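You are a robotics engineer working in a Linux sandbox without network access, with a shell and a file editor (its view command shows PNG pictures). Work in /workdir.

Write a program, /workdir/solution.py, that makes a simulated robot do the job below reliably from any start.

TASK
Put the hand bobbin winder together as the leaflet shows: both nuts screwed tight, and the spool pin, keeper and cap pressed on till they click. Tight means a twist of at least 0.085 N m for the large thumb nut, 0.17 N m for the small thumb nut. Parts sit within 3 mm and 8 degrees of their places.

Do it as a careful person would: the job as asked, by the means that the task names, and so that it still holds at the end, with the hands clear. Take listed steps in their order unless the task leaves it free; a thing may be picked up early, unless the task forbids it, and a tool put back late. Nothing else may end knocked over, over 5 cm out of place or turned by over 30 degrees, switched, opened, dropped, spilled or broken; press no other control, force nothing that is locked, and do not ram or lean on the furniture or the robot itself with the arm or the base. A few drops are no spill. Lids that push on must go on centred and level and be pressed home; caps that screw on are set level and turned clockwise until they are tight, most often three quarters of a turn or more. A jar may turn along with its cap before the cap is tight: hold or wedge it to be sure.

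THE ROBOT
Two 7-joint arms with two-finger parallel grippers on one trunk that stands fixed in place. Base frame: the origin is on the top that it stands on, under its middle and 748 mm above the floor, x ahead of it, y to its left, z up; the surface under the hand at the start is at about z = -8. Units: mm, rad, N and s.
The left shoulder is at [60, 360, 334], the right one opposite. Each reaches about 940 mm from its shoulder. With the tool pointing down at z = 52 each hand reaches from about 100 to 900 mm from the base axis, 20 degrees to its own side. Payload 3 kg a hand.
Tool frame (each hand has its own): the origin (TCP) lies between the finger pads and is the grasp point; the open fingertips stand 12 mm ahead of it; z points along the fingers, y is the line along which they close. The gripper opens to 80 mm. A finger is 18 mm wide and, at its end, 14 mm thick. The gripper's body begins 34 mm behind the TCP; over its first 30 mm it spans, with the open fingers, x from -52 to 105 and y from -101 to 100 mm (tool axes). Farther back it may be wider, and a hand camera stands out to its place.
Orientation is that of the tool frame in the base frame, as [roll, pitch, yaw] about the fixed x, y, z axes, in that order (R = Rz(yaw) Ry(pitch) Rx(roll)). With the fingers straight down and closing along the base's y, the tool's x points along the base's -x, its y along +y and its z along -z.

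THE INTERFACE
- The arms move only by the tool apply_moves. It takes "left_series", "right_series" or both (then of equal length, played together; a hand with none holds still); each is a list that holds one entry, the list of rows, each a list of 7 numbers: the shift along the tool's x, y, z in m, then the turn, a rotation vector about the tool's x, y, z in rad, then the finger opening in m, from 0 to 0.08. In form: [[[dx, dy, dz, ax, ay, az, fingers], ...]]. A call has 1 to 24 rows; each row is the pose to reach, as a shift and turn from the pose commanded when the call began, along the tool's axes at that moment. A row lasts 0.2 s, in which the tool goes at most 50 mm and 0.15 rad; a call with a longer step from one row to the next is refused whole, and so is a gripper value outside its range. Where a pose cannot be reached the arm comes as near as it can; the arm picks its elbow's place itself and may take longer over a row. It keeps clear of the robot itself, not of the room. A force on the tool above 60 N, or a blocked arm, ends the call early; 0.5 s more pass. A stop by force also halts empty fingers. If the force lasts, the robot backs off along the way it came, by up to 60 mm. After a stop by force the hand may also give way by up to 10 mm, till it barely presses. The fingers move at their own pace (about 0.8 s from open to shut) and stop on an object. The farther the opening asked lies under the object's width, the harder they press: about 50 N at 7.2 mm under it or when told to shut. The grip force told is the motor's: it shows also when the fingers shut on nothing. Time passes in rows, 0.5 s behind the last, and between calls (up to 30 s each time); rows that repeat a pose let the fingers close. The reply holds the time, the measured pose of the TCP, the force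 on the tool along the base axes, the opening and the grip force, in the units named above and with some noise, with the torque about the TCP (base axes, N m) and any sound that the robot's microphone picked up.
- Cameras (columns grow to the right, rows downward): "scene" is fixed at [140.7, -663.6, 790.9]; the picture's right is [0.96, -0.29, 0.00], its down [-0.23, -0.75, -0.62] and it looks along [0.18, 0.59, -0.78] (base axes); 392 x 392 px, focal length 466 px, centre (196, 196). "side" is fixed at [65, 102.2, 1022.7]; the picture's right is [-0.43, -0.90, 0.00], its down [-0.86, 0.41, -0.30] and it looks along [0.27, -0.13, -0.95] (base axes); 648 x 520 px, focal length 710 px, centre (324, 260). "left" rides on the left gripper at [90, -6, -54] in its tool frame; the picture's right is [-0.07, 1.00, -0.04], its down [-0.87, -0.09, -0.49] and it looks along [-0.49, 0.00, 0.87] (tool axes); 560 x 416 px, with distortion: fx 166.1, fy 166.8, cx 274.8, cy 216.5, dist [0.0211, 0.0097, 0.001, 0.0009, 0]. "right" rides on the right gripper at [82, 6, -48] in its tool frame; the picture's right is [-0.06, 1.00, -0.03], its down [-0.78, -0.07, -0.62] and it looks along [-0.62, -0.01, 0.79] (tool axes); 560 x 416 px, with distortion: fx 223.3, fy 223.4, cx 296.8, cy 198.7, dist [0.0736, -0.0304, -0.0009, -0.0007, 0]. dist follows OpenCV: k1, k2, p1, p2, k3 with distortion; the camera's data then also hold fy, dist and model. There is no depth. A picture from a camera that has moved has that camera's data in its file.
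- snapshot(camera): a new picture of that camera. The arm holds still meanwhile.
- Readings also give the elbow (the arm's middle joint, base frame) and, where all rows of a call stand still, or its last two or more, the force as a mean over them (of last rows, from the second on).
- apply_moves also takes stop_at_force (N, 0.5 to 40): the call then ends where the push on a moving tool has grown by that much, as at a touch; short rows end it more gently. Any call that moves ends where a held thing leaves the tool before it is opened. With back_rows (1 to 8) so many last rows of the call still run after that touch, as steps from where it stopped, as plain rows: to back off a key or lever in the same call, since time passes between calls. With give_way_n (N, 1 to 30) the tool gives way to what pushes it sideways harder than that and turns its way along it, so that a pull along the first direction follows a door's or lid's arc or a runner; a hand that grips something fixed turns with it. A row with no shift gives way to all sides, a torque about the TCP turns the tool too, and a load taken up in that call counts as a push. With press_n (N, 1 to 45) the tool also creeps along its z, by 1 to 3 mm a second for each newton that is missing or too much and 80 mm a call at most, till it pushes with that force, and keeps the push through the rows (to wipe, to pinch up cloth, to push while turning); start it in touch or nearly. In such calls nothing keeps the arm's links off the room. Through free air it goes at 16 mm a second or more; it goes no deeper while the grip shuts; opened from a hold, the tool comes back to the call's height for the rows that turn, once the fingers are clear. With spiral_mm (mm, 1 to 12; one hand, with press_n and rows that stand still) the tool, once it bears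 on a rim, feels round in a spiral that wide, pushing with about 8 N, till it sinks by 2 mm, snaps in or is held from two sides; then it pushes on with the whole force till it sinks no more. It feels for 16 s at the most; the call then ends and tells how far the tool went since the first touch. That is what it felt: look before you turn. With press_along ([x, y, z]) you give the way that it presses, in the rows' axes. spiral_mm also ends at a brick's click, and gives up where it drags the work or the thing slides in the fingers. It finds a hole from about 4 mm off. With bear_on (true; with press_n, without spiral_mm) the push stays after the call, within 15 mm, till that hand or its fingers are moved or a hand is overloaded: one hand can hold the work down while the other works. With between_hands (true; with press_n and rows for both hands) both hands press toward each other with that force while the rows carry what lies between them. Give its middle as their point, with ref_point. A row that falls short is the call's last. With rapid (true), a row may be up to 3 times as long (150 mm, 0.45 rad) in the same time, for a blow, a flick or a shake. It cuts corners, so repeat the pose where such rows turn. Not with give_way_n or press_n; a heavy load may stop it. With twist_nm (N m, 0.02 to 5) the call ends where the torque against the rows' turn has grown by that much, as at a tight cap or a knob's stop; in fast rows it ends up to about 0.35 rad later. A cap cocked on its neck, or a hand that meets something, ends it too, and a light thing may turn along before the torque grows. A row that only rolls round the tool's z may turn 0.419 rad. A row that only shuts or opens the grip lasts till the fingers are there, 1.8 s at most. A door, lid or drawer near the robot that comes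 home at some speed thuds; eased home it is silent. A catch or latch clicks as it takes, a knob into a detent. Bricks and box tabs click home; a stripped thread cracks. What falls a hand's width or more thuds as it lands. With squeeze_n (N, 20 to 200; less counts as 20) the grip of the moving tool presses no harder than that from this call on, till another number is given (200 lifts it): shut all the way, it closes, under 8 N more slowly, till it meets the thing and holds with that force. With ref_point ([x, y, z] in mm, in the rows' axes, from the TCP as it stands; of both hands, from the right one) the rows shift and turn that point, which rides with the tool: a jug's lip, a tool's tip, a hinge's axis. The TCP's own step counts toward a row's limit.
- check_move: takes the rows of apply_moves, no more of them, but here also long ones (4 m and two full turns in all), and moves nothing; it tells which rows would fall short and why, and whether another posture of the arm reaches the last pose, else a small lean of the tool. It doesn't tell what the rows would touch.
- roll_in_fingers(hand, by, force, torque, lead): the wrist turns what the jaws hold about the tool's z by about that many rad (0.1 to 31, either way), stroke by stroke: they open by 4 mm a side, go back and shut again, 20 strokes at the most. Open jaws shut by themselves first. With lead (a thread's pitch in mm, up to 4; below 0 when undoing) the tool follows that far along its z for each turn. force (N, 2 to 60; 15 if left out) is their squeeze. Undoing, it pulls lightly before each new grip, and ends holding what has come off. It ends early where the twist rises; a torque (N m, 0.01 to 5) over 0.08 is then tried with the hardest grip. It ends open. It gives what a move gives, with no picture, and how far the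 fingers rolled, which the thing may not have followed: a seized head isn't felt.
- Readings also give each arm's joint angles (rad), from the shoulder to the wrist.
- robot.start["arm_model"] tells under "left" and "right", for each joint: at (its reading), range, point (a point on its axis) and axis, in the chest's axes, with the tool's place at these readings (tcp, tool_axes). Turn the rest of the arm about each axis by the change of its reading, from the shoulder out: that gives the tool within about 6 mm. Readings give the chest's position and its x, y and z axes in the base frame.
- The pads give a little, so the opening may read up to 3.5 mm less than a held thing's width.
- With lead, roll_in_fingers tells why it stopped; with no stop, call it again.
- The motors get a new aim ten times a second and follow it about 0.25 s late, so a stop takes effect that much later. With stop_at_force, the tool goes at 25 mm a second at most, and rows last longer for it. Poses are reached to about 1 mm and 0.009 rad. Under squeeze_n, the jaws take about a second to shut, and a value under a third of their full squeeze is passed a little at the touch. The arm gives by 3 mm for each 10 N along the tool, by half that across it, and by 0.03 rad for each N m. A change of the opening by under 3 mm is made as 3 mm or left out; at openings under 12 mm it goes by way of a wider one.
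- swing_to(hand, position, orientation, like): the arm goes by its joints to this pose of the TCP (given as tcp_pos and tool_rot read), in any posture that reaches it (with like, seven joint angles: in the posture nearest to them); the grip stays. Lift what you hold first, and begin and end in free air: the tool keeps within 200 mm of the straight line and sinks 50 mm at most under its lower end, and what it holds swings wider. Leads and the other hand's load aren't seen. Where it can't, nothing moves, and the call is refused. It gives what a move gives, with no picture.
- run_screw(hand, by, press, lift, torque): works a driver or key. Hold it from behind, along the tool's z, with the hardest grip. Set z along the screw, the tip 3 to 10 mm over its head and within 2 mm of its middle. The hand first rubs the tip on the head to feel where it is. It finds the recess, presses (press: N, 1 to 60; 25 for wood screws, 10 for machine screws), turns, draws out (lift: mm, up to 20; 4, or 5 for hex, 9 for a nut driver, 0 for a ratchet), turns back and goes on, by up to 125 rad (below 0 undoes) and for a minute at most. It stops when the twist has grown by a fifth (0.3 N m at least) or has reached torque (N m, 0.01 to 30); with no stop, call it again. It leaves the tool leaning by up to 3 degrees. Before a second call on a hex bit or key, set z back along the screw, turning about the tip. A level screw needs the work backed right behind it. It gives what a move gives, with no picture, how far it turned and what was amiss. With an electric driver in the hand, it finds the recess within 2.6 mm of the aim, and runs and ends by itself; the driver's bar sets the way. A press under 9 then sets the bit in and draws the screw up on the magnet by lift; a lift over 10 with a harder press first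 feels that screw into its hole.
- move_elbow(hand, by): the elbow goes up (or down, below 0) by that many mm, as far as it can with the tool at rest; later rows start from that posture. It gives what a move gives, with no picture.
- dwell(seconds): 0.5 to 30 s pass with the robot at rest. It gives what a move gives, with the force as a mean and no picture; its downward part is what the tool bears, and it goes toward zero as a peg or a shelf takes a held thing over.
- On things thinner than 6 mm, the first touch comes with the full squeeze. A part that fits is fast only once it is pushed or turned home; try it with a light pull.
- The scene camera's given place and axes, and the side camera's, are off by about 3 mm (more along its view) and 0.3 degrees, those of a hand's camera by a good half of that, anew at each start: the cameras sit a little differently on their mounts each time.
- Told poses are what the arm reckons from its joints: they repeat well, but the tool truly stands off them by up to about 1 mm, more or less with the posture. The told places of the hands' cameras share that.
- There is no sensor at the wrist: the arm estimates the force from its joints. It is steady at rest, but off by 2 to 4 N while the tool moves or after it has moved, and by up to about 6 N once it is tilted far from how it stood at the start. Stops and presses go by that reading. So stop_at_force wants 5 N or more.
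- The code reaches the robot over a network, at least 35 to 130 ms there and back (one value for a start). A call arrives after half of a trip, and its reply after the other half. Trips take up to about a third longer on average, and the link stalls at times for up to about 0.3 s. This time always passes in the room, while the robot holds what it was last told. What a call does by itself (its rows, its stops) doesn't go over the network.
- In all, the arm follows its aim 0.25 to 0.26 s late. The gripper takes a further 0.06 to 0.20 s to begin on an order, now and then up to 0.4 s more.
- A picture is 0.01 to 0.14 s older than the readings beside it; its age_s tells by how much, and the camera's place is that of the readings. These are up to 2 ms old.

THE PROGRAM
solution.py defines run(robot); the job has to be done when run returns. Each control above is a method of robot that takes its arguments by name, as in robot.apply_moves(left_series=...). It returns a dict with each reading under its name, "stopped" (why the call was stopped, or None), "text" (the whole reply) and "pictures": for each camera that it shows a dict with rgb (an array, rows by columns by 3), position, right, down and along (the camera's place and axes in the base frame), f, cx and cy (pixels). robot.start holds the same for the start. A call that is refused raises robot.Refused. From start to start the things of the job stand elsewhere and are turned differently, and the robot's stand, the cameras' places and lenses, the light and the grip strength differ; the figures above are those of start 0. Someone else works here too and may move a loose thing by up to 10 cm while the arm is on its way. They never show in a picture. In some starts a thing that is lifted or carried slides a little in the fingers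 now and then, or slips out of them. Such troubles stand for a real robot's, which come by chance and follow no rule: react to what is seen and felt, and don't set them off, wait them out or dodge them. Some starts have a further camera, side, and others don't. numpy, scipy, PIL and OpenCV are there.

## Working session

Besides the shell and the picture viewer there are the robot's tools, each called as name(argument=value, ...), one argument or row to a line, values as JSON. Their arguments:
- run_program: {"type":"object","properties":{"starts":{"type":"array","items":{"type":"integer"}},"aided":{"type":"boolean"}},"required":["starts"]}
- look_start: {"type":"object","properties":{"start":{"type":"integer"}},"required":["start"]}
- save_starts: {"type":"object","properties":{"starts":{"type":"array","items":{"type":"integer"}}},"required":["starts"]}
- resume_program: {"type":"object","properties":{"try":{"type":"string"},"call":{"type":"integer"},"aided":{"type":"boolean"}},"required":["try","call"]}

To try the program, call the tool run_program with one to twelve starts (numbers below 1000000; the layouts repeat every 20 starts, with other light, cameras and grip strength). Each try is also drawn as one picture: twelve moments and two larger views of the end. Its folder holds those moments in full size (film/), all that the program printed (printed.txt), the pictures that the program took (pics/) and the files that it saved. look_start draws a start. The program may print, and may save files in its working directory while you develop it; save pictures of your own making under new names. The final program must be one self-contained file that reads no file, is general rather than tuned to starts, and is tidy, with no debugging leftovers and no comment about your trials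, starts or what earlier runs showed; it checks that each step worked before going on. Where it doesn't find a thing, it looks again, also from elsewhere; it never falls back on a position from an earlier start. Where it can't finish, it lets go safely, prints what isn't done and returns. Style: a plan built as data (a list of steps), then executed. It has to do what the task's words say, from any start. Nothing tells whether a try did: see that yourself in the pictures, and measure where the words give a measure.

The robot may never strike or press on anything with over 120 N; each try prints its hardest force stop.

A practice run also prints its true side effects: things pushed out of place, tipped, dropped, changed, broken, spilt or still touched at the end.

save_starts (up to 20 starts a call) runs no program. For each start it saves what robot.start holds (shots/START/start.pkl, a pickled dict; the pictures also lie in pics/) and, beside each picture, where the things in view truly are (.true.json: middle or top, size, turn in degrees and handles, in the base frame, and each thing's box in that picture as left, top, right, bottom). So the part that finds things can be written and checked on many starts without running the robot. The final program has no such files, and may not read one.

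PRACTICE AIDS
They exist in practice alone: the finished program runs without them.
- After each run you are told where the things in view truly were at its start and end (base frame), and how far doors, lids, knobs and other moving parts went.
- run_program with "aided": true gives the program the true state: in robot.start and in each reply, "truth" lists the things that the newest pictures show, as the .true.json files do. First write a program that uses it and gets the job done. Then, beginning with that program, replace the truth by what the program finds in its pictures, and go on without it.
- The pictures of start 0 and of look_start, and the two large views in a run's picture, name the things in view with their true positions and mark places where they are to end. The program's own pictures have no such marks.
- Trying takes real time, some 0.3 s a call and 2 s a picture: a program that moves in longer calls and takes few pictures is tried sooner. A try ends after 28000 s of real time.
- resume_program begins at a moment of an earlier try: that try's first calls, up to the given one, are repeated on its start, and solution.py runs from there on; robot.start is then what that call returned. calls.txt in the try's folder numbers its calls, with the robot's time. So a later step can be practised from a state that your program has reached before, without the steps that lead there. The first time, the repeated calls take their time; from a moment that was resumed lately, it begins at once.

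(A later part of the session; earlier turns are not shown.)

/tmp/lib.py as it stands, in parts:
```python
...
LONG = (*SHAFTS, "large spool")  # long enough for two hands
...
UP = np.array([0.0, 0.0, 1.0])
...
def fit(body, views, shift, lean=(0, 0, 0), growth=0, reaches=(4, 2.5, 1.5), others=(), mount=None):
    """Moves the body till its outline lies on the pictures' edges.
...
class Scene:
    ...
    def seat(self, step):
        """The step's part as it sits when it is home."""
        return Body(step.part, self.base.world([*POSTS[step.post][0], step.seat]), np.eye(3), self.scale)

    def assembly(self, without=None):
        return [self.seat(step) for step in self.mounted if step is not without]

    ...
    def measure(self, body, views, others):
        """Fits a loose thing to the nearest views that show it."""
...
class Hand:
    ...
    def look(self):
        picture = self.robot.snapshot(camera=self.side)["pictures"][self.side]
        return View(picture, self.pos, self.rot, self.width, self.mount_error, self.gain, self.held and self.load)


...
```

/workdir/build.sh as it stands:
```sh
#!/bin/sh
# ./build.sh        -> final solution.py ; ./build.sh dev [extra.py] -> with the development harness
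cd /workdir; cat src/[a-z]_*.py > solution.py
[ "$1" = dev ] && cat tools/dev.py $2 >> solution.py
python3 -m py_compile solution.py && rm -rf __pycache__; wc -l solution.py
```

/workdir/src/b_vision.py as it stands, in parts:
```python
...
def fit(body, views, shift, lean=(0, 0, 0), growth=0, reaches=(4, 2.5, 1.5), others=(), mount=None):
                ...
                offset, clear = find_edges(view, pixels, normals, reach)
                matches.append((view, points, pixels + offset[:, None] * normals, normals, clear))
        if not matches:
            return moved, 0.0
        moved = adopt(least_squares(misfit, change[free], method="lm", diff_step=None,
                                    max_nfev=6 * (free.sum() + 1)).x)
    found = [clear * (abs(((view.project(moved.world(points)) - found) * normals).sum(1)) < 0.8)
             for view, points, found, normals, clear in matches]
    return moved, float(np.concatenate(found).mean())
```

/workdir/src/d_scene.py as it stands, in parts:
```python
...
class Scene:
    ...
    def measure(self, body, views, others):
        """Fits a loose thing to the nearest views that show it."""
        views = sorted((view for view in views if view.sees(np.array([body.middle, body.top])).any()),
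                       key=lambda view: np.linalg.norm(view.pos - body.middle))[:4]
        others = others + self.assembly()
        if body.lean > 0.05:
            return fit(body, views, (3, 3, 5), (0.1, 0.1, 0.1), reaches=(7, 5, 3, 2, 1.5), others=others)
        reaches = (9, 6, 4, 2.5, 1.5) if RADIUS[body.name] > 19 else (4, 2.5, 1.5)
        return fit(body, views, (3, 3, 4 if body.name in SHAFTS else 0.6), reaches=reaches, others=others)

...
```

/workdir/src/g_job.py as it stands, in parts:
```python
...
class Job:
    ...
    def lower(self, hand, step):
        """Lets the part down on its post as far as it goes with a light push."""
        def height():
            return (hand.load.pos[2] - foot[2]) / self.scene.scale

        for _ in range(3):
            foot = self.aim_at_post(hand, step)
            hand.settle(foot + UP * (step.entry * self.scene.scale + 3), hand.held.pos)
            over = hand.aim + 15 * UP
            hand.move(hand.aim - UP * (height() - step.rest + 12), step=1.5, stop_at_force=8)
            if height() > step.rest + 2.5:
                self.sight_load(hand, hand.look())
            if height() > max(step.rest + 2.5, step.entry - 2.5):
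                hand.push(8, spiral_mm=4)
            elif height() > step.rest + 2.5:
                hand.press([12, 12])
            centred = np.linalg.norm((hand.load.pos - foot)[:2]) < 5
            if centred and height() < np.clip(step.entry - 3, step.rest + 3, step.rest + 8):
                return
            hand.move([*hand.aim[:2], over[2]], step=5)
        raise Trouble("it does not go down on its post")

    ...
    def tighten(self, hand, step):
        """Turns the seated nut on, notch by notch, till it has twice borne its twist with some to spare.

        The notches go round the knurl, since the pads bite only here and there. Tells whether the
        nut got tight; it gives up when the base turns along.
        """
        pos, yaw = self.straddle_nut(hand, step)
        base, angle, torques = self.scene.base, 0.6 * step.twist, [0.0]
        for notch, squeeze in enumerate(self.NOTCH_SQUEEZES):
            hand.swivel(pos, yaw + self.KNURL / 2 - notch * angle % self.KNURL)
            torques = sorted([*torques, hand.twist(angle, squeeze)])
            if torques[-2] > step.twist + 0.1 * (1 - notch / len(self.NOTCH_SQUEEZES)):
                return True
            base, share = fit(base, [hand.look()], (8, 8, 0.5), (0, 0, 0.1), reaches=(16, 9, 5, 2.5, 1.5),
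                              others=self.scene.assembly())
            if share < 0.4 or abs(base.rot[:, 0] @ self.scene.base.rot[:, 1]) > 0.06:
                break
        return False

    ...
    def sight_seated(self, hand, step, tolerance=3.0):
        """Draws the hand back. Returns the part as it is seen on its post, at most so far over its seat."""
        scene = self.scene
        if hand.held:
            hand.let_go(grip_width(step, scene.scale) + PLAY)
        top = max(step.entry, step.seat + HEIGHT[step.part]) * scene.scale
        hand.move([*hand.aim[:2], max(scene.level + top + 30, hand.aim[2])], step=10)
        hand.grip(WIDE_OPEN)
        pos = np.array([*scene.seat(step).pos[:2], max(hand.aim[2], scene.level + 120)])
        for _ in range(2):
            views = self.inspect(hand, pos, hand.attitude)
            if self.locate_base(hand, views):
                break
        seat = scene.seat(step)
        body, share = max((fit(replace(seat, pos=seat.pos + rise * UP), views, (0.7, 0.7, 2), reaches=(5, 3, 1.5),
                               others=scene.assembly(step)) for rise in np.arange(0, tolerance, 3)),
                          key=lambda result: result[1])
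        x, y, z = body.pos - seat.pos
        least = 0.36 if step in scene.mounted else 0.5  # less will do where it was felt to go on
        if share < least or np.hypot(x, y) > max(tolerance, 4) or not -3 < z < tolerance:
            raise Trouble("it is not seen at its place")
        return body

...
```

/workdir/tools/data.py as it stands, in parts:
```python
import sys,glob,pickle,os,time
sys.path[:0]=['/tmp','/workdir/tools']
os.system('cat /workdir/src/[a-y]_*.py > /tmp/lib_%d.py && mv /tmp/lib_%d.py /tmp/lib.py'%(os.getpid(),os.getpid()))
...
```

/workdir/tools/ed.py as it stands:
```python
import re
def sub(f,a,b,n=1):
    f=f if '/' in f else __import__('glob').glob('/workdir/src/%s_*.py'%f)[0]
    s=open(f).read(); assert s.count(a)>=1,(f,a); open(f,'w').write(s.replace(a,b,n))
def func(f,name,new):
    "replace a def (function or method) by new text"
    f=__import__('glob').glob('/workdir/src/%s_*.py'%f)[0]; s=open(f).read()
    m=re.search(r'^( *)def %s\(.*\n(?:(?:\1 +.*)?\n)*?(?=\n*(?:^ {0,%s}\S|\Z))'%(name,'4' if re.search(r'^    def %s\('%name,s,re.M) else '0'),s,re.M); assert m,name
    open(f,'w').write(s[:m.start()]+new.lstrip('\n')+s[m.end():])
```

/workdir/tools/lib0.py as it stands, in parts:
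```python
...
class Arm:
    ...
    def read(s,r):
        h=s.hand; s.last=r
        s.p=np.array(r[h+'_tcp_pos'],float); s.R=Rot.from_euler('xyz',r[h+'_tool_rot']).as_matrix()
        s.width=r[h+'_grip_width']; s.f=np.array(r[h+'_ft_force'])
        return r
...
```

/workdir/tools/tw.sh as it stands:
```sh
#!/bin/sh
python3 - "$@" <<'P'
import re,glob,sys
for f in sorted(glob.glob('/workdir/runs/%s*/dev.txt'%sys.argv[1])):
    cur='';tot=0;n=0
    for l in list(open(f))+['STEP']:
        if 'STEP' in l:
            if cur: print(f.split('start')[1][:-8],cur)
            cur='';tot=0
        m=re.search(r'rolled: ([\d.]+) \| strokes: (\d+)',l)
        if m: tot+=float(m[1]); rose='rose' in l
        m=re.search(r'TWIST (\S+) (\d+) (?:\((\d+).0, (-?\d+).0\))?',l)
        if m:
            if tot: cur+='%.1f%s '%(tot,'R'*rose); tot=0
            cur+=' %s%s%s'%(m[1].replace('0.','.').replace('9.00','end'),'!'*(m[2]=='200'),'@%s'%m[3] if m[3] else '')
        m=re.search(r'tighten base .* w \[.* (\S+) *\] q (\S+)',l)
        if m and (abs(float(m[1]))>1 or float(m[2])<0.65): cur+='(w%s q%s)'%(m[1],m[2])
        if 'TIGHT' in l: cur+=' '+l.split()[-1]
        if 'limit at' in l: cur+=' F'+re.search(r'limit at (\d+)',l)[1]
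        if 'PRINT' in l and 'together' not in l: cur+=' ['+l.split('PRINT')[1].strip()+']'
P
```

```bash
cd /workdir && python3 - <<'E'
import sys; sys.path.insert(0,'/workdir/tools'); sys.dont_write_bytecode=True
from ed import *
sub('d','''            return fit(body, views, (3, 3, 5), (0.1, 0.1, 0.1), reaches=(7, 5, 3, 2, 1.5), others=others)
''','''            large = body.name in LONG and any(np.linalg.norm(view.pos - body.middle) < 190 for view in views)
            reaches = (14, 10) * large + (7, 5, 3, 2, 1.5)
            return fit(body, views, (3, 3, 5), (0.1, 0.1, 0.1), reaches=reaches, others=others)
''')
E
sed -n 165,222p src/d_scene.py; for s in 163 164; do ./dv 047_start$s "STEP spool pin" | grep -v "fit\|swing_to\|press_n" | head -40; done
```

```text
        """Fits a loose thing to the nearest views that show it."""
        views = sorted((view for view in views if view.sees(np.array([body.middle, body.top])).any()),
                       key=lambda view: np.linalg.norm(view.pos - body.middle))[:4]
        others = others + self.assembly()
        if body.lean > 0.05:
            large = body.name in LONG and any(np.linalg.norm(view.pos - body.middle) < 190 for view in views)
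            reaches = (14, 10) * large + (7, 5, 3, 2, 1.5)
            return fit(body, views, (3, 3, 5), (0.1, 0.1, 0.1), reaches=reaches, others=others)
        reaches = (9, 6, 4, 2.5, 1.5) if RADIUS[body.name] > 19 else (4, 2.5, 1.5)
        return fit(body, views, (3, 3, 4 if body.name in SHAFTS else 0.6), reaches=reaches, others=others)

    def best_fit(self, guesses, views, others):
        return max((self.measure(guess, views, others) for guess in guesses), key=lambda result: result[1])

    def measure_closely(self, body, views, others):
        """Fits a thing from several guesses round its place. Only now it shows for sure whether a squat one lies."""
        if body.lean > 0.05 and not (body.lying and body.name in SQUAT):
            return self.best_fit(slid(body), views, others)
        name, place = body.name, body.middle[:2]
        levels = self.levels(place) if body.lying else self.levels(place) | {body.pos[2]}
        found, share = self.best_fit([replace(body, pos=[*place + offset, level], rot=np.eye(3)) for level in levels
                                      for offset in [(0, 0), *lattice((-2.5, 2.5), (-2.5, 2.5))]], views, others)
        if share < 0.6 and name in PROPPED:
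            leaning = self.best_fit(propped(found if body.lying else body), views, others)
            if leaning[1] > max(share + 0.15, 0.55):
                found, share = leaning
        if name in SQUAT and (body.lying or share < 0.6):
            guesses = [self.laid(name, place, heading) for heading in np.linspace(0, 2 * np.pi, 15, endpoint=False)]
            fits = [self.measure(guess, views, others) for guess in guesses + [body] * bool(body.lying)]
            if max(result[1] for result in fits) > share:
                coiled = views[-2:] if name == "tension spring" else []
                return max(fits, key=lambda result: result[1] + sum(ribbing(result[0], view) for view in coiled))
        return found, share

    def find(self, name, chart, others):
        """The thing of that name which the chart shows apart from the others, or None."""
        def rate(contrast, body, share):
            plain = share > 0.72 or share > 0.45 and contrast * share > 0.14
            if plain and contrast * share > rated[-1][0] and self.vacant(body.middle[:2], taken):
                rated.append((contrast * share, share, body))

        taken = others if name == "tension disc" else others + self.fixtures
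        allowed = self.vacant(chart.grid, taken) & chart.covered
        rated = [(0.04, 0.0, None)]
        for lying in (False, True) if name in LONG + SQUAT else (False,):
            for contrast, guess in self.guesses(name, chart, allowed, lying):
                contrast *= 1.0 if lying == (name == "spool pin") else 0.75
                if contrast > rated[-1][0]:
                    rate(contrast, *self.best_fit(slid(guess)[::3] if lying and name in SHAFTS else [guess],
                                                  chart.views, others))
        _, share, body = rated[-1]
        if share < 0.62 and name in PROPPED:
            for contrast, guess in self.guesses(name, chart, allowed, False):
                leaning = self.best_fit(propped(guess), chart.views, others) if contrast > 0.1 else (None, 0.0)
                if leaning[1] > max(share + 0.08, 0.55):
                    body, share = leaning
        return with_handle(body, chart) if body and name == "crank wheel" else body

1036 #510 STEP spool pin
1046 #519 follow 62 spool pin [471.52 371.81 15.9 ] [55.98 24.36 4.63] ax [0.97 0.22 0.09] q 0.55 
1065 #527 follow 63 spool pin [527.5 396.17 20.53] [-57.34 -12.84 -4.9 ] ax [-0.97 -0.21 -0.08] q 0.84 
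1078 #535 follow 64 spool pin [470.16 383.33 15.63] [-0.74 -0.24 0.96] ax [-0.97 -0.22 -0.08] q 0.82 
1078 #535 stance left [498.57 389.6 23.3 ] [-2.92 0. 0. ] cost 1.1
1087 #540 left {'squeeze_n': 200.0} [498.5,389.8,23.3] F [-2.1,2.0,1.2] M 0.05 w 35.1 
1087 #540 held [17.23 0. 2.94] tilt 1.651
1121 #558 right {'squeeze_n': 200.0} [399.1,181.3,221.6] F [1.9,1.8,3.1] M 0.2 w 5.6 
1121 #558 held [0.63 0. 84.61] tilt 0.006
1138 #568 sight_load 67 [0. 0. 0.]
1145 #571 right [329.9,86.1,124.6] F [1.2,2.3,1.8] M -0.04 w 5.6 stopped by force
1145 #572 sight_load 68 [0. 0. 0.]
1155 #580 sight_load 70 [0. 0. 0.]
1162 #583 right [329.9,86.0,124.6] F [0.0,3.2,1.5] M -0.01 w 5.6 stopped by force
1162 #584 sight_load 71 [0. 0. 0.]
1167 #587 lowered [-85.79 34.38 31.34] rest 27.5 [1.81 0.01 0. ]
1178 #593 off aim right [2.16 1.97 -8.9 ] [329.9 86.2 115.3] [1.81 0.01 0. ] [1.1 0.29 -0.07 2.33 0.05 0.51 -0.83]
1179 #594 pressed [-86.07 34.17 22.13] seat 22.2
1186 #601 STEP large spool
1193 #607 follow 74 large spool [470.43 0.99 38.56] [0.7 0.42 0.78] ax [0. 0. 1.] q 0.82 
1193 #607 stance right [471.13 1.42 55.17] [0.31 -0. 0. ] cost 1.4
1206 #614 right {'squeeze_n': 200.0} [471.0,1.6,54.8] F [3.0,2.7,0.2] M -0.04 w 38.5 
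1206 #614 held [-0.16 0. 45.19] tilt -0.002
1216 #622 sight_load 76 [0. 0. 0.]
1243 #632 right [329.8,85.3,98.3] F [0.4,3.1,0.3] M 0.02 w 38.3 stopped by force
1243 #632 lowered [-84.96 34.73 45.34] rest 45.7 [1.82 -0.01 0. ]
1250 #639 STEP spool cap
1276 #653 follow 80 spool cap [341.68 -365.13 17.9 ] [0.7 0.82 0.18] ax [0. 0. 1.] q 0.92 
1276 #653 stance left [342.37 -364.31 26.25] [-1.98 -0. 0. ] cost 2.4
1289 #660 left {'squeeze_n': 200.0} [342.2,-364.6,26.3] F [-1.5,1.9,0.7] M 0.1 w 16.4 
1289 #660 held [0.33 0. 16.37] tilt -0.000
1296 #666 sight_load 82 [0. 0. 0.]
1304 #669 left [329.9,84.4,131.0] F [-0.9,2.9,1.6] M 0.27 w 16.4 stopped by force
1304 #669 lowered [-85.04 34.59 109.85] rest 109.5 [-1.58 0. -0. ]
1318 #680 left {'squeeze_n': 200} [329.4,84.3,159.4] F [-0.4,0.5,-0.6] M 0.18 w 0.0 
1324 #684 left [329.5,84.9,143.4] F [-1.6,1.7,-0.7] M -0.1 w 0.0 stopped by force
1345 #699 PRINT The winder is put together.
1356 #705 PRINT confirmed 12 real 1713 cpu 72 mem 257
1042 #520 STEP spool pin
1066 #533 follow 63 spool pin [327.52 336.53 22.67] [1.63 1.88 -0.12] ax [-0.85 0.46 -0.27] q 0.67 
1066 #533 stance right [355.09 324.35 33.86] [2.64 0. 0. ] cost 1.6
1078 #539 right {'squeeze_n': 200.0} [355.3,324.5,33.3] F [-1.9,-0.6,0.6] M -0.08 w 35.7 
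1078 #539 held [16.89 0. -2.3 ] tilt 1.843
1108 #556 left {'squeeze_n': 200.0} [400.0,-129.8,227.4] F [-1.7,6.3,0.1] M 0.08 w 5.7 
1108 #556 held [7.09 -0. 86.14] tilt 0.083
1126 #566 sight_load 66 [0. 0. 0.]
1133 #569 left [390.2,131.8,123.4] F [0.4,-0.2,2.3] M -0.03 w 5.7 stopped by force
1133 #569 lowered [-83.97 34.28 28.53] rest 27.5 [-1.39 0.09 0. ]
1140 #573 off aim left [1.99 0.58 -6.7 ] [390.1 132.5 116.7] [-1.39 0.09 0. ] [0.61 0.02 0. 2.76 0.21 0.3 -0.97]
1142 #574 off aim left [2.4 0.18 -7.8 ] [390.2 132. 115.6] [-1.39 0.09 0. ] [0.61 0.02 0. 2.76 0.19 0.3 -0.96]
1144 #575 pressed [-84.12 34.21 20.6 ] seat 22.2
1151 #582 STEP large spool
1157 #588 follow 69 large spool [512.2 78.65 40.62] [0.64 -0.59 -0.63] ax [0. 0. 1.] q 0.75 
1157 #588 stance left [512.84 78.06 55.92] [-0.74 -0. 0. ] cost 1.4
1166 #593 left {'squeeze_n': 200.0} [512.7,78.1,55.9] F [0.1,0.2,1.9] M 0.12 w 39.0 
1166 #593 held [-0.22 -0. 46.31] tilt -0.002
1172 #599 sight_load 71 [0. 0. 0.]
1199 #609 left [389.8,134.2,99.9] F [0.5,-3.4,2.4] M 0.02 w 39.0 stopped by force
1199 #609 lowered [-85.73 33.95 44.81] rest 45.7 [-1.38 0. 0. ]
1206 #616 STEP spool cap
1226 #627 follow 75 spool cap [526.74 -197.39 18. ] [0.16 0.26 0.18] ax [0. 0. 1.] q 0.89 
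1226 #627 stance right [526.9 -197.13 26.25] [0.92 -0. 0. ] cost 1.5
1236 #632 right {'squeeze_n': 200.0} [527.2,-197.3,26.7] F [1.0,0.6,-0.5] M 0.06 w 16.2 
1236 #632 held [0.04 0. 16.87] tilt -0.000
1241 #635 right [466.0,-38.6,174.4] F [-1.0,-1.4,0.0] M -0.11 w 0.0 heard: thud | stopped in row 5 (right hand): the held thing left the tool
1244 #637 PRINT spool cap: it slipped out of the fingers
1304 #680 stock 76 1 of 1 [('pool cap',487,-95,19)]
1317 #689 follow 77 spool cap [487.38 -95.1 18.84] [0.19 -0.05 -0.44] ax [0. 0. 1.] q 0.89 
1317 #689 stance right [487.57 -95.15 26.48] [0.34 -0. 0. ] cost 1.6
1327 #694 right {'squeeze_n': 200.0} [487.6,-95.1,26.6] F [-2.9,-0.1,0.9] M 0.04 w 16.2 
1327 #694 held [0.09 -0. 16.54] tilt 0.003
1336 #701 sight_load 79 [0. 0. 0.]
1343 #704 right [389.3,135.6,134.5] F [-3.0,0.9,1.8] M -0.03 w 16.2 stopped by force
1343 #704 lowered [-87.36 34.27 110.38] rest 109.5 [1.76 0. -0.01]
1358 #715 right {'squeeze_n': 200} [389.0,133.3,159.7] F [-1.9,1.9,-0.7] M -0.09 w 0.0 
1370 #722 right [389.2,134.6,145.4] F [0.1,0.9,1.5] M -0.02 w 0.0 stopped by force
1382 #732 PRINT The winder is put together.
1391 #736 PRINT confirmed 12 real 1612 cpu 83 mem 259
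```

```bash
cd /workdir && sed -n '/STEP spool pin/,/STEP large spool/p' runs/047_start163/dev.txt | grep "press_n\|lowered" | cut -c1-330; for r in runs/0{24,29,34,46,47}_*; do [ -f $r/dev.txt ] && sed -n '/STEP spool pin/,/STEP large spool/p' $r/dev.txt | grep "lowered\|pressed" | sed 's/.*\(lowered\|pressed\) \[[^]]* \([0-9.]*\) *\].*/\2/' | tr '\n' ' '; echo -n "| "; done; grep -h "spiral" runs/0{24,29,34,45,46,47}_*/dev.txt | sed 's/.* w //' | cut -c1-200
```

```text
1147 #573     apply_moves right {'press_n': 12} [329.5, 85.8, 124.2] F [0.9, 1.6, 11.9] M 0.03 w 5.6 
1149 #574     apply_moves right {'press_n': 12} [329.8, 86.2, 124.2] F [0.7, 1.1, 12.7] M 0.02 w 5.6 
1164 #585     apply_moves right {'press_n': 12} [329.8, 86.0, 124.3] F [0.3, 2.5, 11.8] M -0.06 w 5.6 
1166 #586     apply_moves right {'press_n': 12} [329.8, 86.0, 124.2] F [0.1, 2.9, 11.6] M -0.07 w 5.6 
1167 #587   lowered [-85.79  34.38  31.34] rest 27.5 [1.81 0.01 0.  ]
1169 #588     apply_moves right {'press_n': 10} [330.2, 85.8, 124.2] F [-0.5, 3.8, 9.6] M -0.09 w 5.6 
1170 #589     apply_moves right {'press_n': 14} [329.8, 85.6, 121.6] F [1.1, 2.1, 12.8] M -0.05 w 5.6 
1172 #590     apply_moves right {'press_n': 18} [330.0, 85.8, 120.7] F [0.7, 0.8, 19.5] M -0.05 w 5.6 
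1174 #591     apply_moves right {'press_n': 22} [329.8, 85.6, 120.2] F [1.3, 2.5, 20.8] M -0.06 w 5.6 
1176 #592     apply_moves right {'press_n': 26} [329.9, 85.8, 120.2] F [1.0, 1.4, 25.6] M -0.06 w 5.6 
1178 #593     apply_moves right {'press_n': 30} [329.9, 86.2, 115.3] F [-0.4, 1.9, 25.3] M 0.08 w 5.6 heard: snap
28.19 21.72 | 29.58 21.95 | | 27.59  | | 27.29 21.56 | 31.36 20.53 | 27.79 22.01 | 28.32  | 31.32 21.68 | 27.69 21.73 | 27.28 21.09 | 23.68 22.33 | 27.99 21.92 | 29.38 23.02 | 29.68 22.14 | 27.87 22.06 | 28.01 22.41 | 29.06 22.61 | 27.72 22.36 | 29.49 21.84 | 22.42 22.42 | 30.99 20.11 | 29.73 21.95 | 29.35 22.45 | 31.42 22.03 | | | | | | | | | 26.67 22.17 | | 27.61 22.35 | 29.38 21.04 | 31.34 22.13 | 28.53  |  20.63 | 27.67 22.17 | 14.3 the right tool went since the first touch: [-0.2, -0.2, 0.0]
14.4 the left tool went since the first touch: [-0.2, 0.1, -0.9] | heard: snap | stopped in row 6 (left hand): it sank and bears again, or is held from two sides; the commanded pose is now the measure
15.9 the right tool went since the first touch: [-0.5, 0.0, 0.0]
14.7 the left tool went since the first touch: [-0.2, 0.7, -0.9] | heard: snap | stopped in row 6 (left hand): it sank and bears again, or is held from two sides; the commanded pose is now the measure
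16.2 the right tool went since the first touch: [-0.2, -0.9, -11.4] | heard: snap | stopped in row 6 (right hand): it sank and bears again, or is held from two sides; the commanded pose is now the mea
14.4 the left tool went since the first touch: [0.3, -0.6, 0.1]
15.6 the right tool went since the first touch: [-0.9, -0.9, -10.0] | stopped in row 6 (right hand): it sank and bears again, or is held from two sides; the commanded pose is now the measured one
25.6 the left tool went since the first touch: [-0.4, 0.0, 0.0] | stopped in row 6 (left hand): it sank and bears again, or is held from two sides; the commanded pose is now the measured one
27.1 the left tool went since the first touch: [-0.5, 0.5, -1.9] | stopped in row 6 (left hand): it sank and bears again, or is held from two sides; the commanded pose is now the measured one
26.9 the left tool went since the first touch: [0.0, -0.1, -0.1] | stopped in row 6 (left hand): it sank and bears again, or is held from two sides; the commanded pose is now the measured one
5.5 the right tool went since the first touch: [0.3, 0.0, -1.2]
25.6 the left tool went since the first touch: [-0.3, 0.4, -2.6] | stopped in row 6 (left hand): it sank and bears again, or is held from two sides; the commanded pose is now the measured one
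13.5 the right tool went since the first touch: [0.0, -0.1, -6.1] | stopped in row 6 (right hand): it sank and bears again, or is held from two sides; the commanded pose is now the measured one
22.5 the left tool went since the first touch: [-0.1, -0.2, -0.1] | stopped in row 6 (left hand): it sank and bears again, or is held from two sides; the commanded pose is now the measured one
31.2 the left tool went since the first touch: [0.0, 0.4, -35.2] | stopped in row 6 (left hand): it sank and bears again, or is held from two sides; the commanded pose is now the measured one
26.6 the right tool went since the first touch: [0.4, -1.4, 0.1] | stopped in row 6 (right hand): it sank and bears again, or is held from two sides; the commanded pose is now the measured one
26.2 the right tool went since the first touch: [0.1, -0.1, 0.0] | stopped in row 6 (right hand): it sank and bears again, or is held from two sides; the commanded pose is now the measured one
15.1 the right tool went since the first touch: [-5.0, 7.1, -27.1] | stopped in row 6 (right hand): it sank and bears again, or is held from two sides; the commanded pose is now the measured one
13.9 the right tool went since the first touch: [-0.8, -1.0, -7.5] | heard: snap | stopped in row 6 (right hand): it sank and bears again, or is held from two sides; the commanded pose is now the meas
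27.9 the right tool went since the first touch: [-0.5, 0.0, -3.1] | stopped in row 6 (right hand): it sank and bears again, or is held from two sides; the commanded pose is now the measured one
15.0 the right tool went since the first touch: [-0.7, -0.9, -7.2] | stopped in row 6 (right hand): it sank and bears again, or is held from two sides; the commanded pose is now the measured one
30.9 the left tool went since the first touch: [-0.3, -0.6, -0.2] | stopped in row 6 (left hand): it sank and bears again, or is held from two sides; the commanded pose is now the measured one
15.6 the right tool went since the first touch: [-0.1, 0.5, -0.4] | stopped in row 6 (right hand): it sank and bears again, or is held from two sides; the commanded pose is now the measured one
13.8 the right tool went since the first touch: [-0.1, -0.4, 0.0]
5.2 the right tool went since the first touch: [-1.9, 1.8, -4.6]
16.3 the right tool went since the first touch: [-0.1, 0.3, -0.8] | heard: snap | stopped in row 6 (right hand): it sank and bears again, or is held from two sides; the commanded pose is now the measu
```

```bash
cd /workdir && sed -i 's/np.clip(step.entry - 3, step.rest + 3/np.clip(step.entry - 2.2, step.rest + 3/' src/g_job.py && ./build.sh dev
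```

```text
1808 solution.py
```

run_program(
  starts=[160,167,168,169,170,171,172,174],
)

```text
start 160: the program ran to its end; ended at 1373 s after 681 calls; force stops 0; side effects: none; picture: runs/049_start160/film.png
truly, at the start (base frame, mm): crank wheel middle [407.0, -228.0, 18.0], turned -138.0 degrees; drive spindle middle [514.0, 28.0, 32.0], turned 117.0 degrees; long-arm bobbin middle [312.0, 328.0, 6.0], turned -178.0 degrees; tension disc middle [390.0, 201.0, 14.0], turned -95.0 degrees; tension disc middle [398.0, 266.0, 14.0], turned -110.0 degrees; tension spring middle [372.0, -394.0, 8.0], turned 97.0 degrees; large spool middle [463.0, 53.0, 30.0], turned -29.0 degrees; large thumb nut middle [297.0, -402.0, 8.0], turned 39.0 degrees; bobbin keeper middle [320.0, 147.0, 8.0], turned 4.0 degrees; small thumb nut middle [305.0, -222.0, 8.0], turned -100.0 degrees; spool pin middle [533.0, 255.0, 7.0], turned -88.0 degrees; spool cap middle [442.0, -392.0, 9.0], turned 42.0 degrees; bobbin winder leaflet middle [636.0, -60.0, 124.0], turned -97.0 degrees
truly, at the end (base frame, mm): crank wheel middle [328.0, -80.0, 51.0], turned 83.0 degrees; drive spindle middle [308.0, -20.0, 52.0], turned 74.0 degrees; long-arm bobbin middle [308.0, -20.0, 68.0], turned 178.0 degrees; tension disc middle [306.0, 43.0, 36.0], turned -109.0 degrees; tension disc middle [307.0, 44.0, 40.0], turned -146.0 degrees; tension spring middle [307.0, 44.0, 50.0], turned 150.0 degrees; large spool middle [370.0, 41.0, 72.0], turned -3.0 degrees; large thumb nut middle [328.0, -80.0, 68.0], turned -126.0 degrees; bobbin keeper middle [308.0, -20.0, 81.0], turned 9.0 degrees; small thumb nut middle [306.0, 44.0, 64.0], turned -151.0 degrees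; spool pin middle [370.0, 41.0, 67.0], turned 82.0 degrees; spool cap middle [370.0, 41.0, 109.0], turned 99.0 degrees
The winder is put together.
confirmed 12 real 1599 cpu 78 mem 259

start 167: the program ran to its end; ended at 1523 s after 775 calls; force stops 0; side effects: none; picture: runs/049_start167/film.png
truly, at the start (base frame, mm): crank wheel middle [444.0, -250.0, 21.0], turned 76.0 degrees; drive spindle middle [405.0, 71.0, 35.0], turned 154.0 degrees; long-arm bobbin middle [409.0, -424.0, 8.0], turned 113.0 degrees; tension disc middle [386.0, 180.0, 17.0], turned -111.0 degrees; tension disc middle [392.0, 248.0, 17.0], turned -101.0 degrees; tension spring middle [304.0, 161.0, 11.0], turned 122.0 degrees; large spool middle [482.0, -86.0, 33.0], turned 102.0 degrees; large thumb nut middle [315.0, -231.0, 10.0], turned 68.0 degrees; bobbin keeper middle [286.0, -394.0, 10.0], turned -145.0 degrees; small thumb nut middle [512.0, 257.0, 10.0], turned -131.0 degrees; spool pin middle [349.0, 337.0, 12.0], turned 106.0 degrees; spool cap middle [339.0, -449.0, 11.0], turned 61.0 degrees; bobbin winder leaflet middle [638.0, -95.0, 126.0], turned -95.0 degrees; project board middle [364.0, -72.0, 7.0], turned -95.0 degrees; winder base middle [330.0, -69.0, 41.0], turned -95.0 degrees
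truly, at the end (base frame, mm): crank wheel middle [328.0, -114.0, 55.0], turned 99.0 degrees; drive spindle middle [309.0, -50.0, 56.0], turned 170.0 degrees; long-arm bobbin middle [309.0, -51.0, 73.0], turned -167.0 degrees; tension disc middle [312.0, 17.0, 39.0], turned -158.0 degrees; tension disc middle [312.0, 16.0, 44.0], turned -124.0 degrees; tension spring middle [312.0, 17.0, 54.0], turned -161.0 degrees; large spool middle [377.0, 11.0, 77.0], turned 152.0 degrees; large thumb nut middle [328.0, -114.0, 73.0], turned -22.0 degrees; bobbin keeper middle [309.0, -50.0, 86.0], turned -152.0 degrees; small thumb nut middle [311.0, 16.0, 69.0], turned -26.0 degrees; spool pin middle [377.0, 11.0, 72.0], turned -108.0 degrees; spool cap middle [377.0, 11.0, 116.0], turned 162.0 degrees
small thumb nut: it did not get tight
The winder is put together.
confirmed 12 real 1918 cpu 69 mem 257

start 168: the program ran to its end; ended at 1554 s after 795 calls; force stops 0; side effects: none; picture: runs/049_start168/film.png
truly, at the start (base frame, mm): crank wheel middle [446.0, -227.0, 20.0], turned 21.0 degrees; drive spindle middle [413.0, -36.0, 34.0], turned -62.0 degrees; long-arm bobbin middle [421.0, -364.0, 7.0], turned 26.0 degrees; tension disc middle [321.0, 256.0, 16.0], turned -95.0 degrees; tension disc middle [314.0, 324.0, 16.0], turned -98.0 degrees; tension spring middle [261.0, 361.0, 10.0], turned -101.0 degrees; large spool middle [444.0, 201.0, 32.0], turned 71.0 degrees; large thumb nut middle [322.0, -376.0, 9.0], turned -20.0 degrees; bobbin keeper middle [362.0, -346.0, 9.0], turned 38.0 degrees; small thumb nut middle [268.0, 263.0, 9.0], turned -140.0 degrees; spool pin middle [461.0, 365.0, 9.0], turned 139.0 degrees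; spool cap middle [309.0, -157.0, 10.0], turned -57.0 degrees; bobbin winder leaflet middle [620.0, 30.0, 125.0], turned -84.0 degrees
truly, at the end (base frame, mm): crank wheel middle [322.0, -51.0, 54.0], turned 156.0 degrees; drive spindle middle [287.0, 8.0, 56.0], turned 4.0 degrees; long-arm bobbin middle [287.0, 8.0, 73.0], turned 98.0 degrees; tension disc middle [272.0, 72.0, 44.0], turned -110.0 degrees; tension disc middle [272.0, 73.0, 39.0], turned -104.0 degrees; tension spring middle [272.0, 72.0, 54.0], turned -41.0 degrees; large spool middle [337.0, 85.0, 77.0], turned 30.0 degrees; large thumb nut middle [321.0, -50.0, 73.0], turned 93.0 degrees; bobbin keeper middle [287.0, 8.0, 86.0], turned 82.0 degrees; small thumb nut middle [272.0, 73.0, 69.0], turned -118.0 degrees; spool pin middle [337.0, 85.0, 72.0], turned 152.0 degrees; spool cap middle [337.0, 85.0, 116.0], turned -41.0 degrees
truly, parts that move: door lever turns from 0 (shut) to 40 (open) degrees: -0 at the start, -0 to -0 on the way, -0 at the end
spool pin: it slipped out of the fingers
The winder is put together.
confirmed 12 real 1856 cpu 81 mem 260

start 169: the program ran to its end; ended at 1323 s after 689 calls; force stops 0; side effects: none; picture: runs/049_start169/film.png
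truly, at the start (base frame, mm): crank wheel middle [462.0, -222.0, 21.0], turned -121.0 degrees; drive spindle middle [319.0, 61.0, 35.0], turned 25.0 degrees; long-arm bobbin middle [505.0, -318.0, 8.0], turned -136.0 degrees; tension disc middle [318.0, 167.0, 17.0], turned -65.0 degrees; tension disc middle [312.0, 235.0, 17.0], turned -100.0 degrees; tension spring middle [460.0, -402.0, 11.0], turned 27.0 degrees; large spool middle [471.0, 84.0, 33.0], turned -130.0 degrees; large thumb nut middle [373.0, -417.0, 10.0], turned -98.0 degrees; bobbin keeper middle [396.0, 223.0, 10.0], turned 91.0 degrees; small thumb nut middle [278.0, 208.0, 10.0], turned 150.0 degrees; spool pin middle [240.0, 260.0, 15.0], turned 43.0 degrees; spool cap middle [505.0, -396.0, 11.0], turned 135.0 degrees; bobbin winder leaflet middle [616.0, -56.0, 126.0], turned -84.0 degrees; project board middle [342.0, -83.0, 7.0], turned -84.0 degrees; winder base middle [309.0, -86.0, 40.0], turned -84.0 degrees
truly, at the end (base frame, mm): crank wheel middle [317.0, -134.0, 55.0], turned -38.0 degrees; drive spindle middle [283.0, -77.0, 56.0], turned 41.0 degrees; long-arm bobbin middle [283.0, -77.0, 73.0], turned -67.0 degrees; tension disc middle [268.0, -12.0, 39.0], turned 25.0 degrees; tension disc middle [269.0, -12.0, 44.0], turned -177.0 degrees; tension spring middle [268.0, -12.0, 54.0], turned 91.0 degrees; large spool middle [333.0, -2.0, 76.0], turned 141.0 degrees; large thumb nut middle [317.0, -134.0, 73.0], turned -129.0 degrees; bobbin keeper middle [283.0, -77.0, 86.0], turned 85.0 degrees; small thumb nut middle [268.0, -12.0, 68.0], turned 135.0 degrees; spool pin middle [333.0, -1.0, 72.0], turned -83.0 degrees; spool cap middle [333.0, -1.0, 115.0], turned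 -168.0 degrees
truly, parts that move: door lever turns from 0 (shut) to 40 (open) degrees: -0 at the start, -0 to -0 on the way, -0 at the end
The winder is put together.
confirmed 12 real 1595 cpu 64 mem 257

start 170: the program ran to its end; ended at 1410 s after 707 calls; force stops 0; side effects: none; picture: runs/049_start170/film.png
truly, at the start (base frame, mm): crank wheel middle [428.0, -258.0, 18.0], turned -70.0 degrees; drive spindle middle [502.0, 132.0, 32.0], turned 60.0 degrees; long-arm bobbin middle [307.0, 242.0, 5.0], turned -109.0 degrees; tension disc middle [368.0, 196.0, 14.0], turned -75.0 degrees; tension disc middle [363.0, 262.0, 14.0], turned -92.0 degrees; tension spring middle [512.0, 225.0, 8.0], turned -18.0 degrees; large spool middle [467.0, 14.0, 30.0], turned 50.0 degrees; large thumb nut middle [535.0, -255.0, 7.0], turned -171.0 degrees; bobbin keeper middle [327.0, -261.0, 7.0], turned -94.0 degrees; small thumb nut middle [482.0, -383.0, 7.0], turned 10.0 degrees; spool pin middle [414.0, 370.0, 9.0], turned 97.0 degrees; spool cap middle [547.0, -390.0, 8.0], turned -91.0 degrees; bobbin winder leaflet middle [662.0, -28.0, 123.0], turned -85.0 degrees; winder base middle [355.0, -53.0, 37.0], turned -85.0 degrees; project board middle [388.0, -50.0, 4.0], turned -85.0 degrees
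truly, at the end (base frame, mm): crank wheel middle [362.0, -101.0, 51.0], turned -155.0 degrees; drive spindle middle [330.0, -44.0, 52.0], turned 30.0 degrees; long-arm bobbin middle [330.0, -44.0, 69.0], turned -58.0 degrees; tension disc middle [316.0, 20.0, 36.0], turned -55.0 degrees; tension disc middle [316.0, 20.0, 40.0], turned -13.0 degrees; tension spring middle [317.0, 21.0, 50.0], turned -66.0 degrees; large spool middle [381.0, 29.0, 72.0], turned 21.0 degrees; large thumb nut middle [362.0, -100.0, 69.0], turned 78.0 degrees; bobbin keeper middle [330.0, -44.0, 82.0], turned -13.0 degrees; small thumb nut middle [317.0, 20.0, 65.0], turned -90.0 degrees; spool pin middle [381.0, 29.0, 68.0], turned 80.0 degrees; spool cap middle [381.0, 29.0, 110.0], turned -35.0 degrees; door lever middle [733.0, 862.0, 271.0], turned to -0.0 degrees (shut 0.0, open 40.0)
truly, parts that move: door lever turns from 0 (shut) to 40 (open) degrees: -0 at the start, -0 to -0 on the way, -0 at the end
The winder is put together.
confirmed 12 real 1720 cpu 62 mem 259

start 171: the program ran to its end; ended at 1369 s after 677 calls; force stops 0; side effects: none; picture: runs/049_start171/film.png
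truly, at the start (base frame, mm): crank wheel middle [437.0, -206.0, 17.0], turned 68.0 degrees; drive spindle middle [385.0, 155.0, 31.0], turned -146.0 degrees; long-arm bobbin middle [414.0, 263.0, 5.0], turned 30.0 degrees; tension disc middle [371.0, 246.0, 14.0], turned 111.0 degrees; tension disc middle [369.0, 312.0, 14.0], turned 108.0 degrees; tension spring middle [379.0, 377.0, 8.0], turned -132.0 degrees; large spool middle [488.0, 100.0, 29.0], turned 63.0 degrees; large thumb nut middle [469.0, -389.0, 7.0], turned 128.0 degrees; bobbin keeper middle [511.0, -378.0, 7.0], turned 20.0 degrees; small thumb nut middle [293.0, -149.0, 7.0], turned 106.0 degrees; spool pin middle [481.0, 356.0, 12.0], turned -20.0 degrees; spool cap middle [309.0, -342.0, 8.0], turned -139.0 degrees; bobbin winder leaflet middle [650.0, 6.0, 123.0], turned -89.0 degrees; project board middle [375.0, 1.0, 4.0], turned -89.0 degrees; winder base middle [342.0, 0.0, 37.0], turned -89.0 degrees
truly, at the end (base frame, mm): crank wheel middle [346.0, -47.0, 50.0], turned 144.0 degrees; drive spindle middle [317.0, 11.0, 52.0], turned -132.0 degrees; long-arm bobbin middle [317.0, 11.0, 68.0], turned -19.0 degrees; tension disc middle [308.0, 75.0, 35.0], turned 151.0 degrees; tension disc middle [308.0, 75.0, 40.0], turned -155.0 degrees; tension spring middle [308.0, 75.0, 50.0], turned -173.0 degrees; large spool middle [372.0, 81.0, 72.0], turned 17.0 degrees; large thumb nut middle [346.0, -47.0, 68.0], turned -163.0 degrees; bobbin keeper middle [317.0, 11.0, 81.0], turned 89.0 degrees; small thumb nut middle [308.0, 75.0, 64.0], turned -161.0 degrees; spool pin middle [372.0, 81.0, 67.0], turned 115.0 degrees; spool cap middle [372.0, 81.0, 109.0], turned -111.0 degrees
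The winder is put together.
confirmed 12 real 1595 cpu 70 mem 258

start 172: the program ran to its end; ended at 1361 s after 704 calls; force stops 0; side effects: none; picture: runs/049_start172/film.png
truly, at the start (base frame, mm): crank wheel middle [421.0, -139.0, 25.0], turned 30.0 degrees; drive spindle middle [425.0, 4.0, 39.0], turned -76.0 degrees; long-arm bobbin middle [314.0, 409.0, 13.0], turned -33.0 degrees; tension disc middle [304.0, 300.0, 21.0], turned 108.0 degrees; tension disc middle [299.0, 366.0, 21.0], turned 79.0 degrees; tension spring middle [238.0, 203.0, 15.0], turned -115.0 degrees; large spool middle [447.0, 96.0, 37.0], turned 58.0 degrees; large thumb nut middle [344.0, -294.0, 14.0], turned -42.0 degrees; bobbin keeper middle [477.0, -242.0, 14.0], turned 54.0 degrees; small thumb nut middle [409.0, -249.0, 14.0], turned 120.0 degrees; spool pin middle [446.0, 315.0, 14.0], turned -60.0 degrees; spool cap middle [318.0, -153.0, 15.0], turned 54.0 degrees; bobbin winder leaflet middle [598.0, 74.0, 130.0], turned -85.0 degrees; project board middle [324.0, 51.0, 12.0], turned -85.0 degrees; winder base middle [291.0, 49.0, 44.0], turned -85.0 degrees
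truly, at the end (base frame, mm): crank wheel middle [301.0, 2.0, 59.0], turned 56.0 degrees; drive spindle middle [268.0, 59.0, 60.0], turned -92.0 degrees; long-arm bobbin middle [267.0, 59.0, 77.0], turned -145.0 degrees; tension disc middle [254.0, 122.0, 43.0], turned -70.0 degrees; tension disc middle [253.0, 123.0, 48.0], turned -125.0 degrees; tension spring middle [254.0, 123.0, 58.0], turned -154.0 degrees; large spool middle [318.0, 134.0, 80.0], turned -7.0 degrees; large thumb nut middle [300.0, 2.0, 77.0], turned -38.0 degrees; bobbin keeper middle [268.0, 59.0, 90.0], turned 99.0 degrees; small thumb nut middle [254.0, 123.0, 72.0], turned -1.0 degrees; spool pin middle [318.0, 133.0, 76.0], turned 62.0 degrees; spool cap middle [318.0, 134.0, 119.0], turned 99.0 degrees; laundry tub middle [597.0, -834.0, 34.0], turned -81.0 degrees
The winder is put together.
confirmed 12 real 1650 cpu 62 mem 258

start 174: the program ran to its end; ended at 1521 s after 745 calls; force stops 0; side effects: none; picture: runs/049_start174/film.png
truly, at the start (base frame, mm): crank wheel middle [423.0, -263.0, 24.0], turned 18.0 degrees; drive spindle middle [466.0, -30.0, 38.0], turned -174.0 degrees; long-arm bobbin middle [370.0, -472.0, 11.0], turned 11.0 degrees; tension disc middle [341.0, 179.0, 20.0], turned -73.0 degrees; tension disc middle [335.0, 246.0, 20.0], turned -87.0 degrees; tension spring middle [241.0, 226.0, 14.0], turned 27.0 degrees; large spool middle [487.0, 35.0, 36.0], turned -49.0 degrees; large thumb nut middle [310.0, -293.0, 13.0], turned -28.0 degrees; bobbin keeper middle [490.0, -415.0, 13.0], turned 5.0 degrees; small thumb nut middle [250.0, 285.0, 13.0], turned 173.0 degrees; spool pin middle [562.0, 338.0, 9.0], turned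 -164.0 degrees; spool cap middle [340.0, -393.0, 14.0], turned 49.0 degrees; bobbin winder leaflet middle [636.0, -57.0, 129.0], turned -85.0 degrees; project board middle [363.0, -71.0, 10.0], turned -85.0 degrees; winder base middle [329.0, -74.0, 43.0], turned -85.0 degrees
truly, at the end (base frame, mm): crank wheel middle [329.0, -116.0, 58.0], turned 76.0 degrees; drive spindle middle [298.0, -57.0, 59.0], turned -153.0 degrees; long-arm bobbin middle [298.0, -56.0, 76.0], turned 102.0 degrees; tension disc middle [286.0, 8.0, 42.0], turned -30.0 degrees; tension disc middle [286.0, 8.0, 47.0], turned 16.0 degrees; tension spring middle [287.0, 8.0, 57.0], turned -58.0 degrees; large spool middle [352.0, 16.0, 79.0], turned -118.0 degrees; large thumb nut middle [329.0, -115.0, 76.0], turned -13.0 degrees; bobbin keeper middle [298.0, -57.0, 89.0], turned 73.0 degrees; small thumb nut middle [286.0, 8.0, 71.0], turned -86.0 degrees; spool pin middle [351.0, 16.0, 75.0], turned 82.0 degrees; spool cap middle [351.0, 16.0, 118.0], turned 119.0 degrees
The winder is put together.
confirmed 12 real 1779 cpu 80 mem 259
```

```bash
cd /workdir; tools/tw.sh 049; tools/tw.sh 047; W=170 ./dv 049_start167 "STEP small thumb" | sed '/STEP spool pin/,$d' | grep -v "swing_to\|roll_in\|squeeze_n\|genexpr" | sed -n '8,90p'
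```

```text
160 39.8R  .03 .06 .24 .38 True
160 38.4R  .15 .16 .16 .38 .45 True
160  [confirmed 12 real 1599 cpu 78 mem 259]
167 41.3R  .01 .08 .09 .12 .11 .45(w-3.28 q0.86) .42 True
167 34.5R  .06(w-6.71 q0.48) False .22(w-6.52 q0.48) False [small thumb nut: it did not get tight] .18 .32 .36 True
167  [confirmed 12 real 1918 cpu 69 mem 257]
168 35.3R  .08 .36 .35 True
168 36.9R  .09 .18 .19 .12 .06 .31 .26 True
168  [spool pin: it slipped out of the fingers]
168  [confirmed 12 real 1856 cpu 81 mem 260]
169 32.3R  .07 .11 .15(w1.22 q0.75) .09 .62 .55 True
169 36.1R  .14 .26 .36 .45 True
169  [confirmed 12 real 1595 cpu 64 mem 257]
170 46.1R  .07(w-0.2 q0.62) .10 .10(w-0.17 q0.64) .12 .13 .36 .46 True
170 33.8R  .10 .09 .28 .27 True
170  [confirmed 12 real 1720 cpu 62 mem 259]
171 37.1R  -.06 .37 .73 True
171 35.6R  .22 .26 .37 .47 True
171  [confirmed 12 real 1595 cpu 70 mem 258]
172 31.1R  .09 .17 .39 .23 True
172 33.8R  .21 .14 .21 .17 .35 .23 .31 True
172  [confirmed 12 real 1650 cpu 62 mem 258]
174 43.5R  .29 .49 True
174 41.3R  .17 .24 .23 .42 .47 True
174  [confirmed 12 real 1779 cpu 80 mem 259]
153 33.4R  .07 .10 .18 .31 True
153 43.1R  .10 .15 .08 -.02 .17 .23 .18 .02 .15 .27 .15 .16 True
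153  [confirmed 12 real 1722 cpu 64 mem 257]
160 39.8R  -.03 .11 .37 .48 True
160  [tension disc: it slipped out of the fingers]
160 38.3R  .09 .16 .29 .29 True
160  [spool pin: it was not found] [spool pin: it was not found] [spool pin: it was not found] [spool pin: it was not found] [spool pin: it was not found] [spool pin: it was not found] [spool pin: it was not found] [Stopped: the spool pin could not be put on. Not done: spool pin, large spool, spool cap] [confirmed 9 real 2008 cpu 259 mem 270]
161 37.5R  .06 .04 .07 .05 .32 .43 True
161 36.4R  .12 .16 .10 .36 .24 .10 .14 .26 True
161  [confirmed 12 real 1779 cpu 72 mem 258]
162 39.8R  .09 .10 .10 .10 .48 .57 True
162 31.5R  .07 .14 .23 .33 .39 True
162  [confirmed 12 real 1594 cpu 73 mem 257]
163 38.3R  .08 .08 .28 .42 True
163 34.2R  .05 .19 .23 .25 .40 .44 True
163  [confirmed 12 real 1713 cpu 72 mem 257]
164 35.3R  .06 .06 .27 .34 True
164 33.7R  .11 .22 .25 .33 .32 True
164  [spool cap: it slipped out of the fingers] [confirmed 12 real 1612 cpu 83 mem 259]
165 40.1R  .07(w-0.24 q0.59) .49(w0.36 q0.64) .76 True
165 40.5R  .02 .16 .11 .18 .28 .51 True
165  [confirmed 12 real 1780 cpu 65 mem 258]
166 43.1R  .09 .00 .14 .08 .10(w1.15 q0.77) .62 .60 True
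166 42.2R  .16 .20 .31 .36 True
166  [confirmed 12 real 1659 cpu 61 mem 258]
 926 #493 lowered [-80.15 -33.65 67.55] rest 67 [-1.73 -0. -0. ]
1108 #528 fit 63 locate_base base d [-0.73 1.44 0.15] w [0. 0. 0.46] q 0.94 s 0.9715
1121 #536 TWIST 0.06 45 
1121 #537 fit 65 tighten base d [-4.96 3.46 0.41] w [0. 0. -6.71] q 0.48 s 0.9715
1121 #537 TIGHT False
1126 #543 fit 66 locate_base base d [0.46 -0.59 -0.35] w [0. 0. -0.13] q 0.91 s 0.9745
1152 #553 right [365.2,-176.4,37.4] F [-2.6,-0.6,2.2] M 0.01 w 0.0 stopped by force
1154 #554 right {'press_n': 20} [365.2,-176.4,37.2] F [-6.5,-0.1,20.0] M 0.03 w 0.0 
1177 #565 TWIST 0.22 45 
1177 #566 fit 68 tighten base d [-4.88 3.63 0.43] w [0. 0. -6.52] q 0.48 s 0.9745
1177 #566 TIGHT False
1177 #566 PRINT small thumb nut: it did not get tight
1219 #588 fit 69 locate_base base d [0.4 0.5 0.41] w [0. 0. 0.08] q 0.88 s 0.9759
1248 #601 fit 74 locate_base base d [-0.21 -0.19 0.42] w [0. 0. 0.06] q 0.88 s 0.9749
1263 #609 TWIST 0.18 45 
1263 #610 fit 76 tighten base d [-0.05 0.98 -0.34] w [0. 0. -0.23] q 0.82 s 0.9749
1269 #614 TWIST 0.32 45 
1269 #615 fit 77 tighten base d [0.23 0.38 0.24] w [0. 0. -0.09] q 0.82 s 0.9749
1275 #619 TWIST 0.36 45 
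1275 #619 TIGHT True
1280 #625 fit 78 locate_base base d [0.29 0.55 -0.08] w [0. 0. -0.14] q 0.88 s 0.9752
```

```bash
cd /workdir && grep -n "key=lambda result" src/*.py; grep -n "def best_of" src/*.py
```

```text
src/c_search.py:69:    base, share = max(fits, key=lambda result: result[1])
src/d_scene.py:177:        return max((self.measure(guess, views, others) for guess in guesses), key=lambda result: result[1])
src/d_scene.py:196:                return max(fits, key=lambda result: result[1] + sum(ribbing(result[0], view) for view in coiled))
src/g_job.py:208:        body, share = max(fits, key=lambda result: result[1])
src/g_job.py:451:                          key=lambda result: result[1])
```

```bash
cd /workdir && python3 - <<'E'
import sys; sys.path.insert(0,'/workdir/tools'); sys.dont_write_bytecode=True
from ed import *
if 'def best_of' not in open('src/b_vision.py').read():
    sub('b','''    return moved, float(np.concatenate(found).mean())
''','''    return moved, float(np.concatenate(found).mean())


def best_of(fits):
    return max(fits, key=lambda result: result[1])
''')
    sub('c','max(fits, key=lambda result: result[1])','best_of(fits)')
    sub('d','max((self.measure(guess, views, others) for guess in guesses), key=lambda result: result[1])','best_of(self.measure(guess, views, others) for guess in guesses)')
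    sub('d','if max(result[1] for result in fits) > share:','if best_of(fits)[1] > share:')
    sub('g','max(fits, key=lambda result: result[1])','best_of(fits)')
    sub('g','''        body, share = max((fit(replace(seat, pos=seat.pos + rise * UP), views, (0.7, 0.7, 2), reaches=(5, 3, 1.5),
                               others=scene.assembly(step)) for rise in np.arange(0, tolerance, 3)),
                          key=lambda result: result[1])
''','''        body, share = best_of(fit(replace(seat, pos=seat.pos + rise * UP), views, (0.7, 0.7, 2), reaches=(5, 3, 1.5),
                                  others=scene.assembly(step)) for rise in np.arange(0, tolerance, 3))
''')
    sub('g','''            base, share = fit(base, [hand.look()], (8, 8, 0.5), (0, 0, 0.1), reaches=(16, 9, 5, 2.5, 1.5),
                              others=self.scene.assembly())
''','''            views = [hand.look()]
            base, share = best_of(fit(base, views, (8, 8, 0.5), (0, 0, 0.1), 0, reaches, self.scene.assembly())
                                  for reaches in ((4, 2.5, 1.5), (9, 5, 2.5, 1.5), (16, 9, 5, 2.5, 1.5)))
''')
E
grep -n "best_of" src/*.py | wc -l; ./build.sh dev
```

```text
7
1812 solution.py
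```

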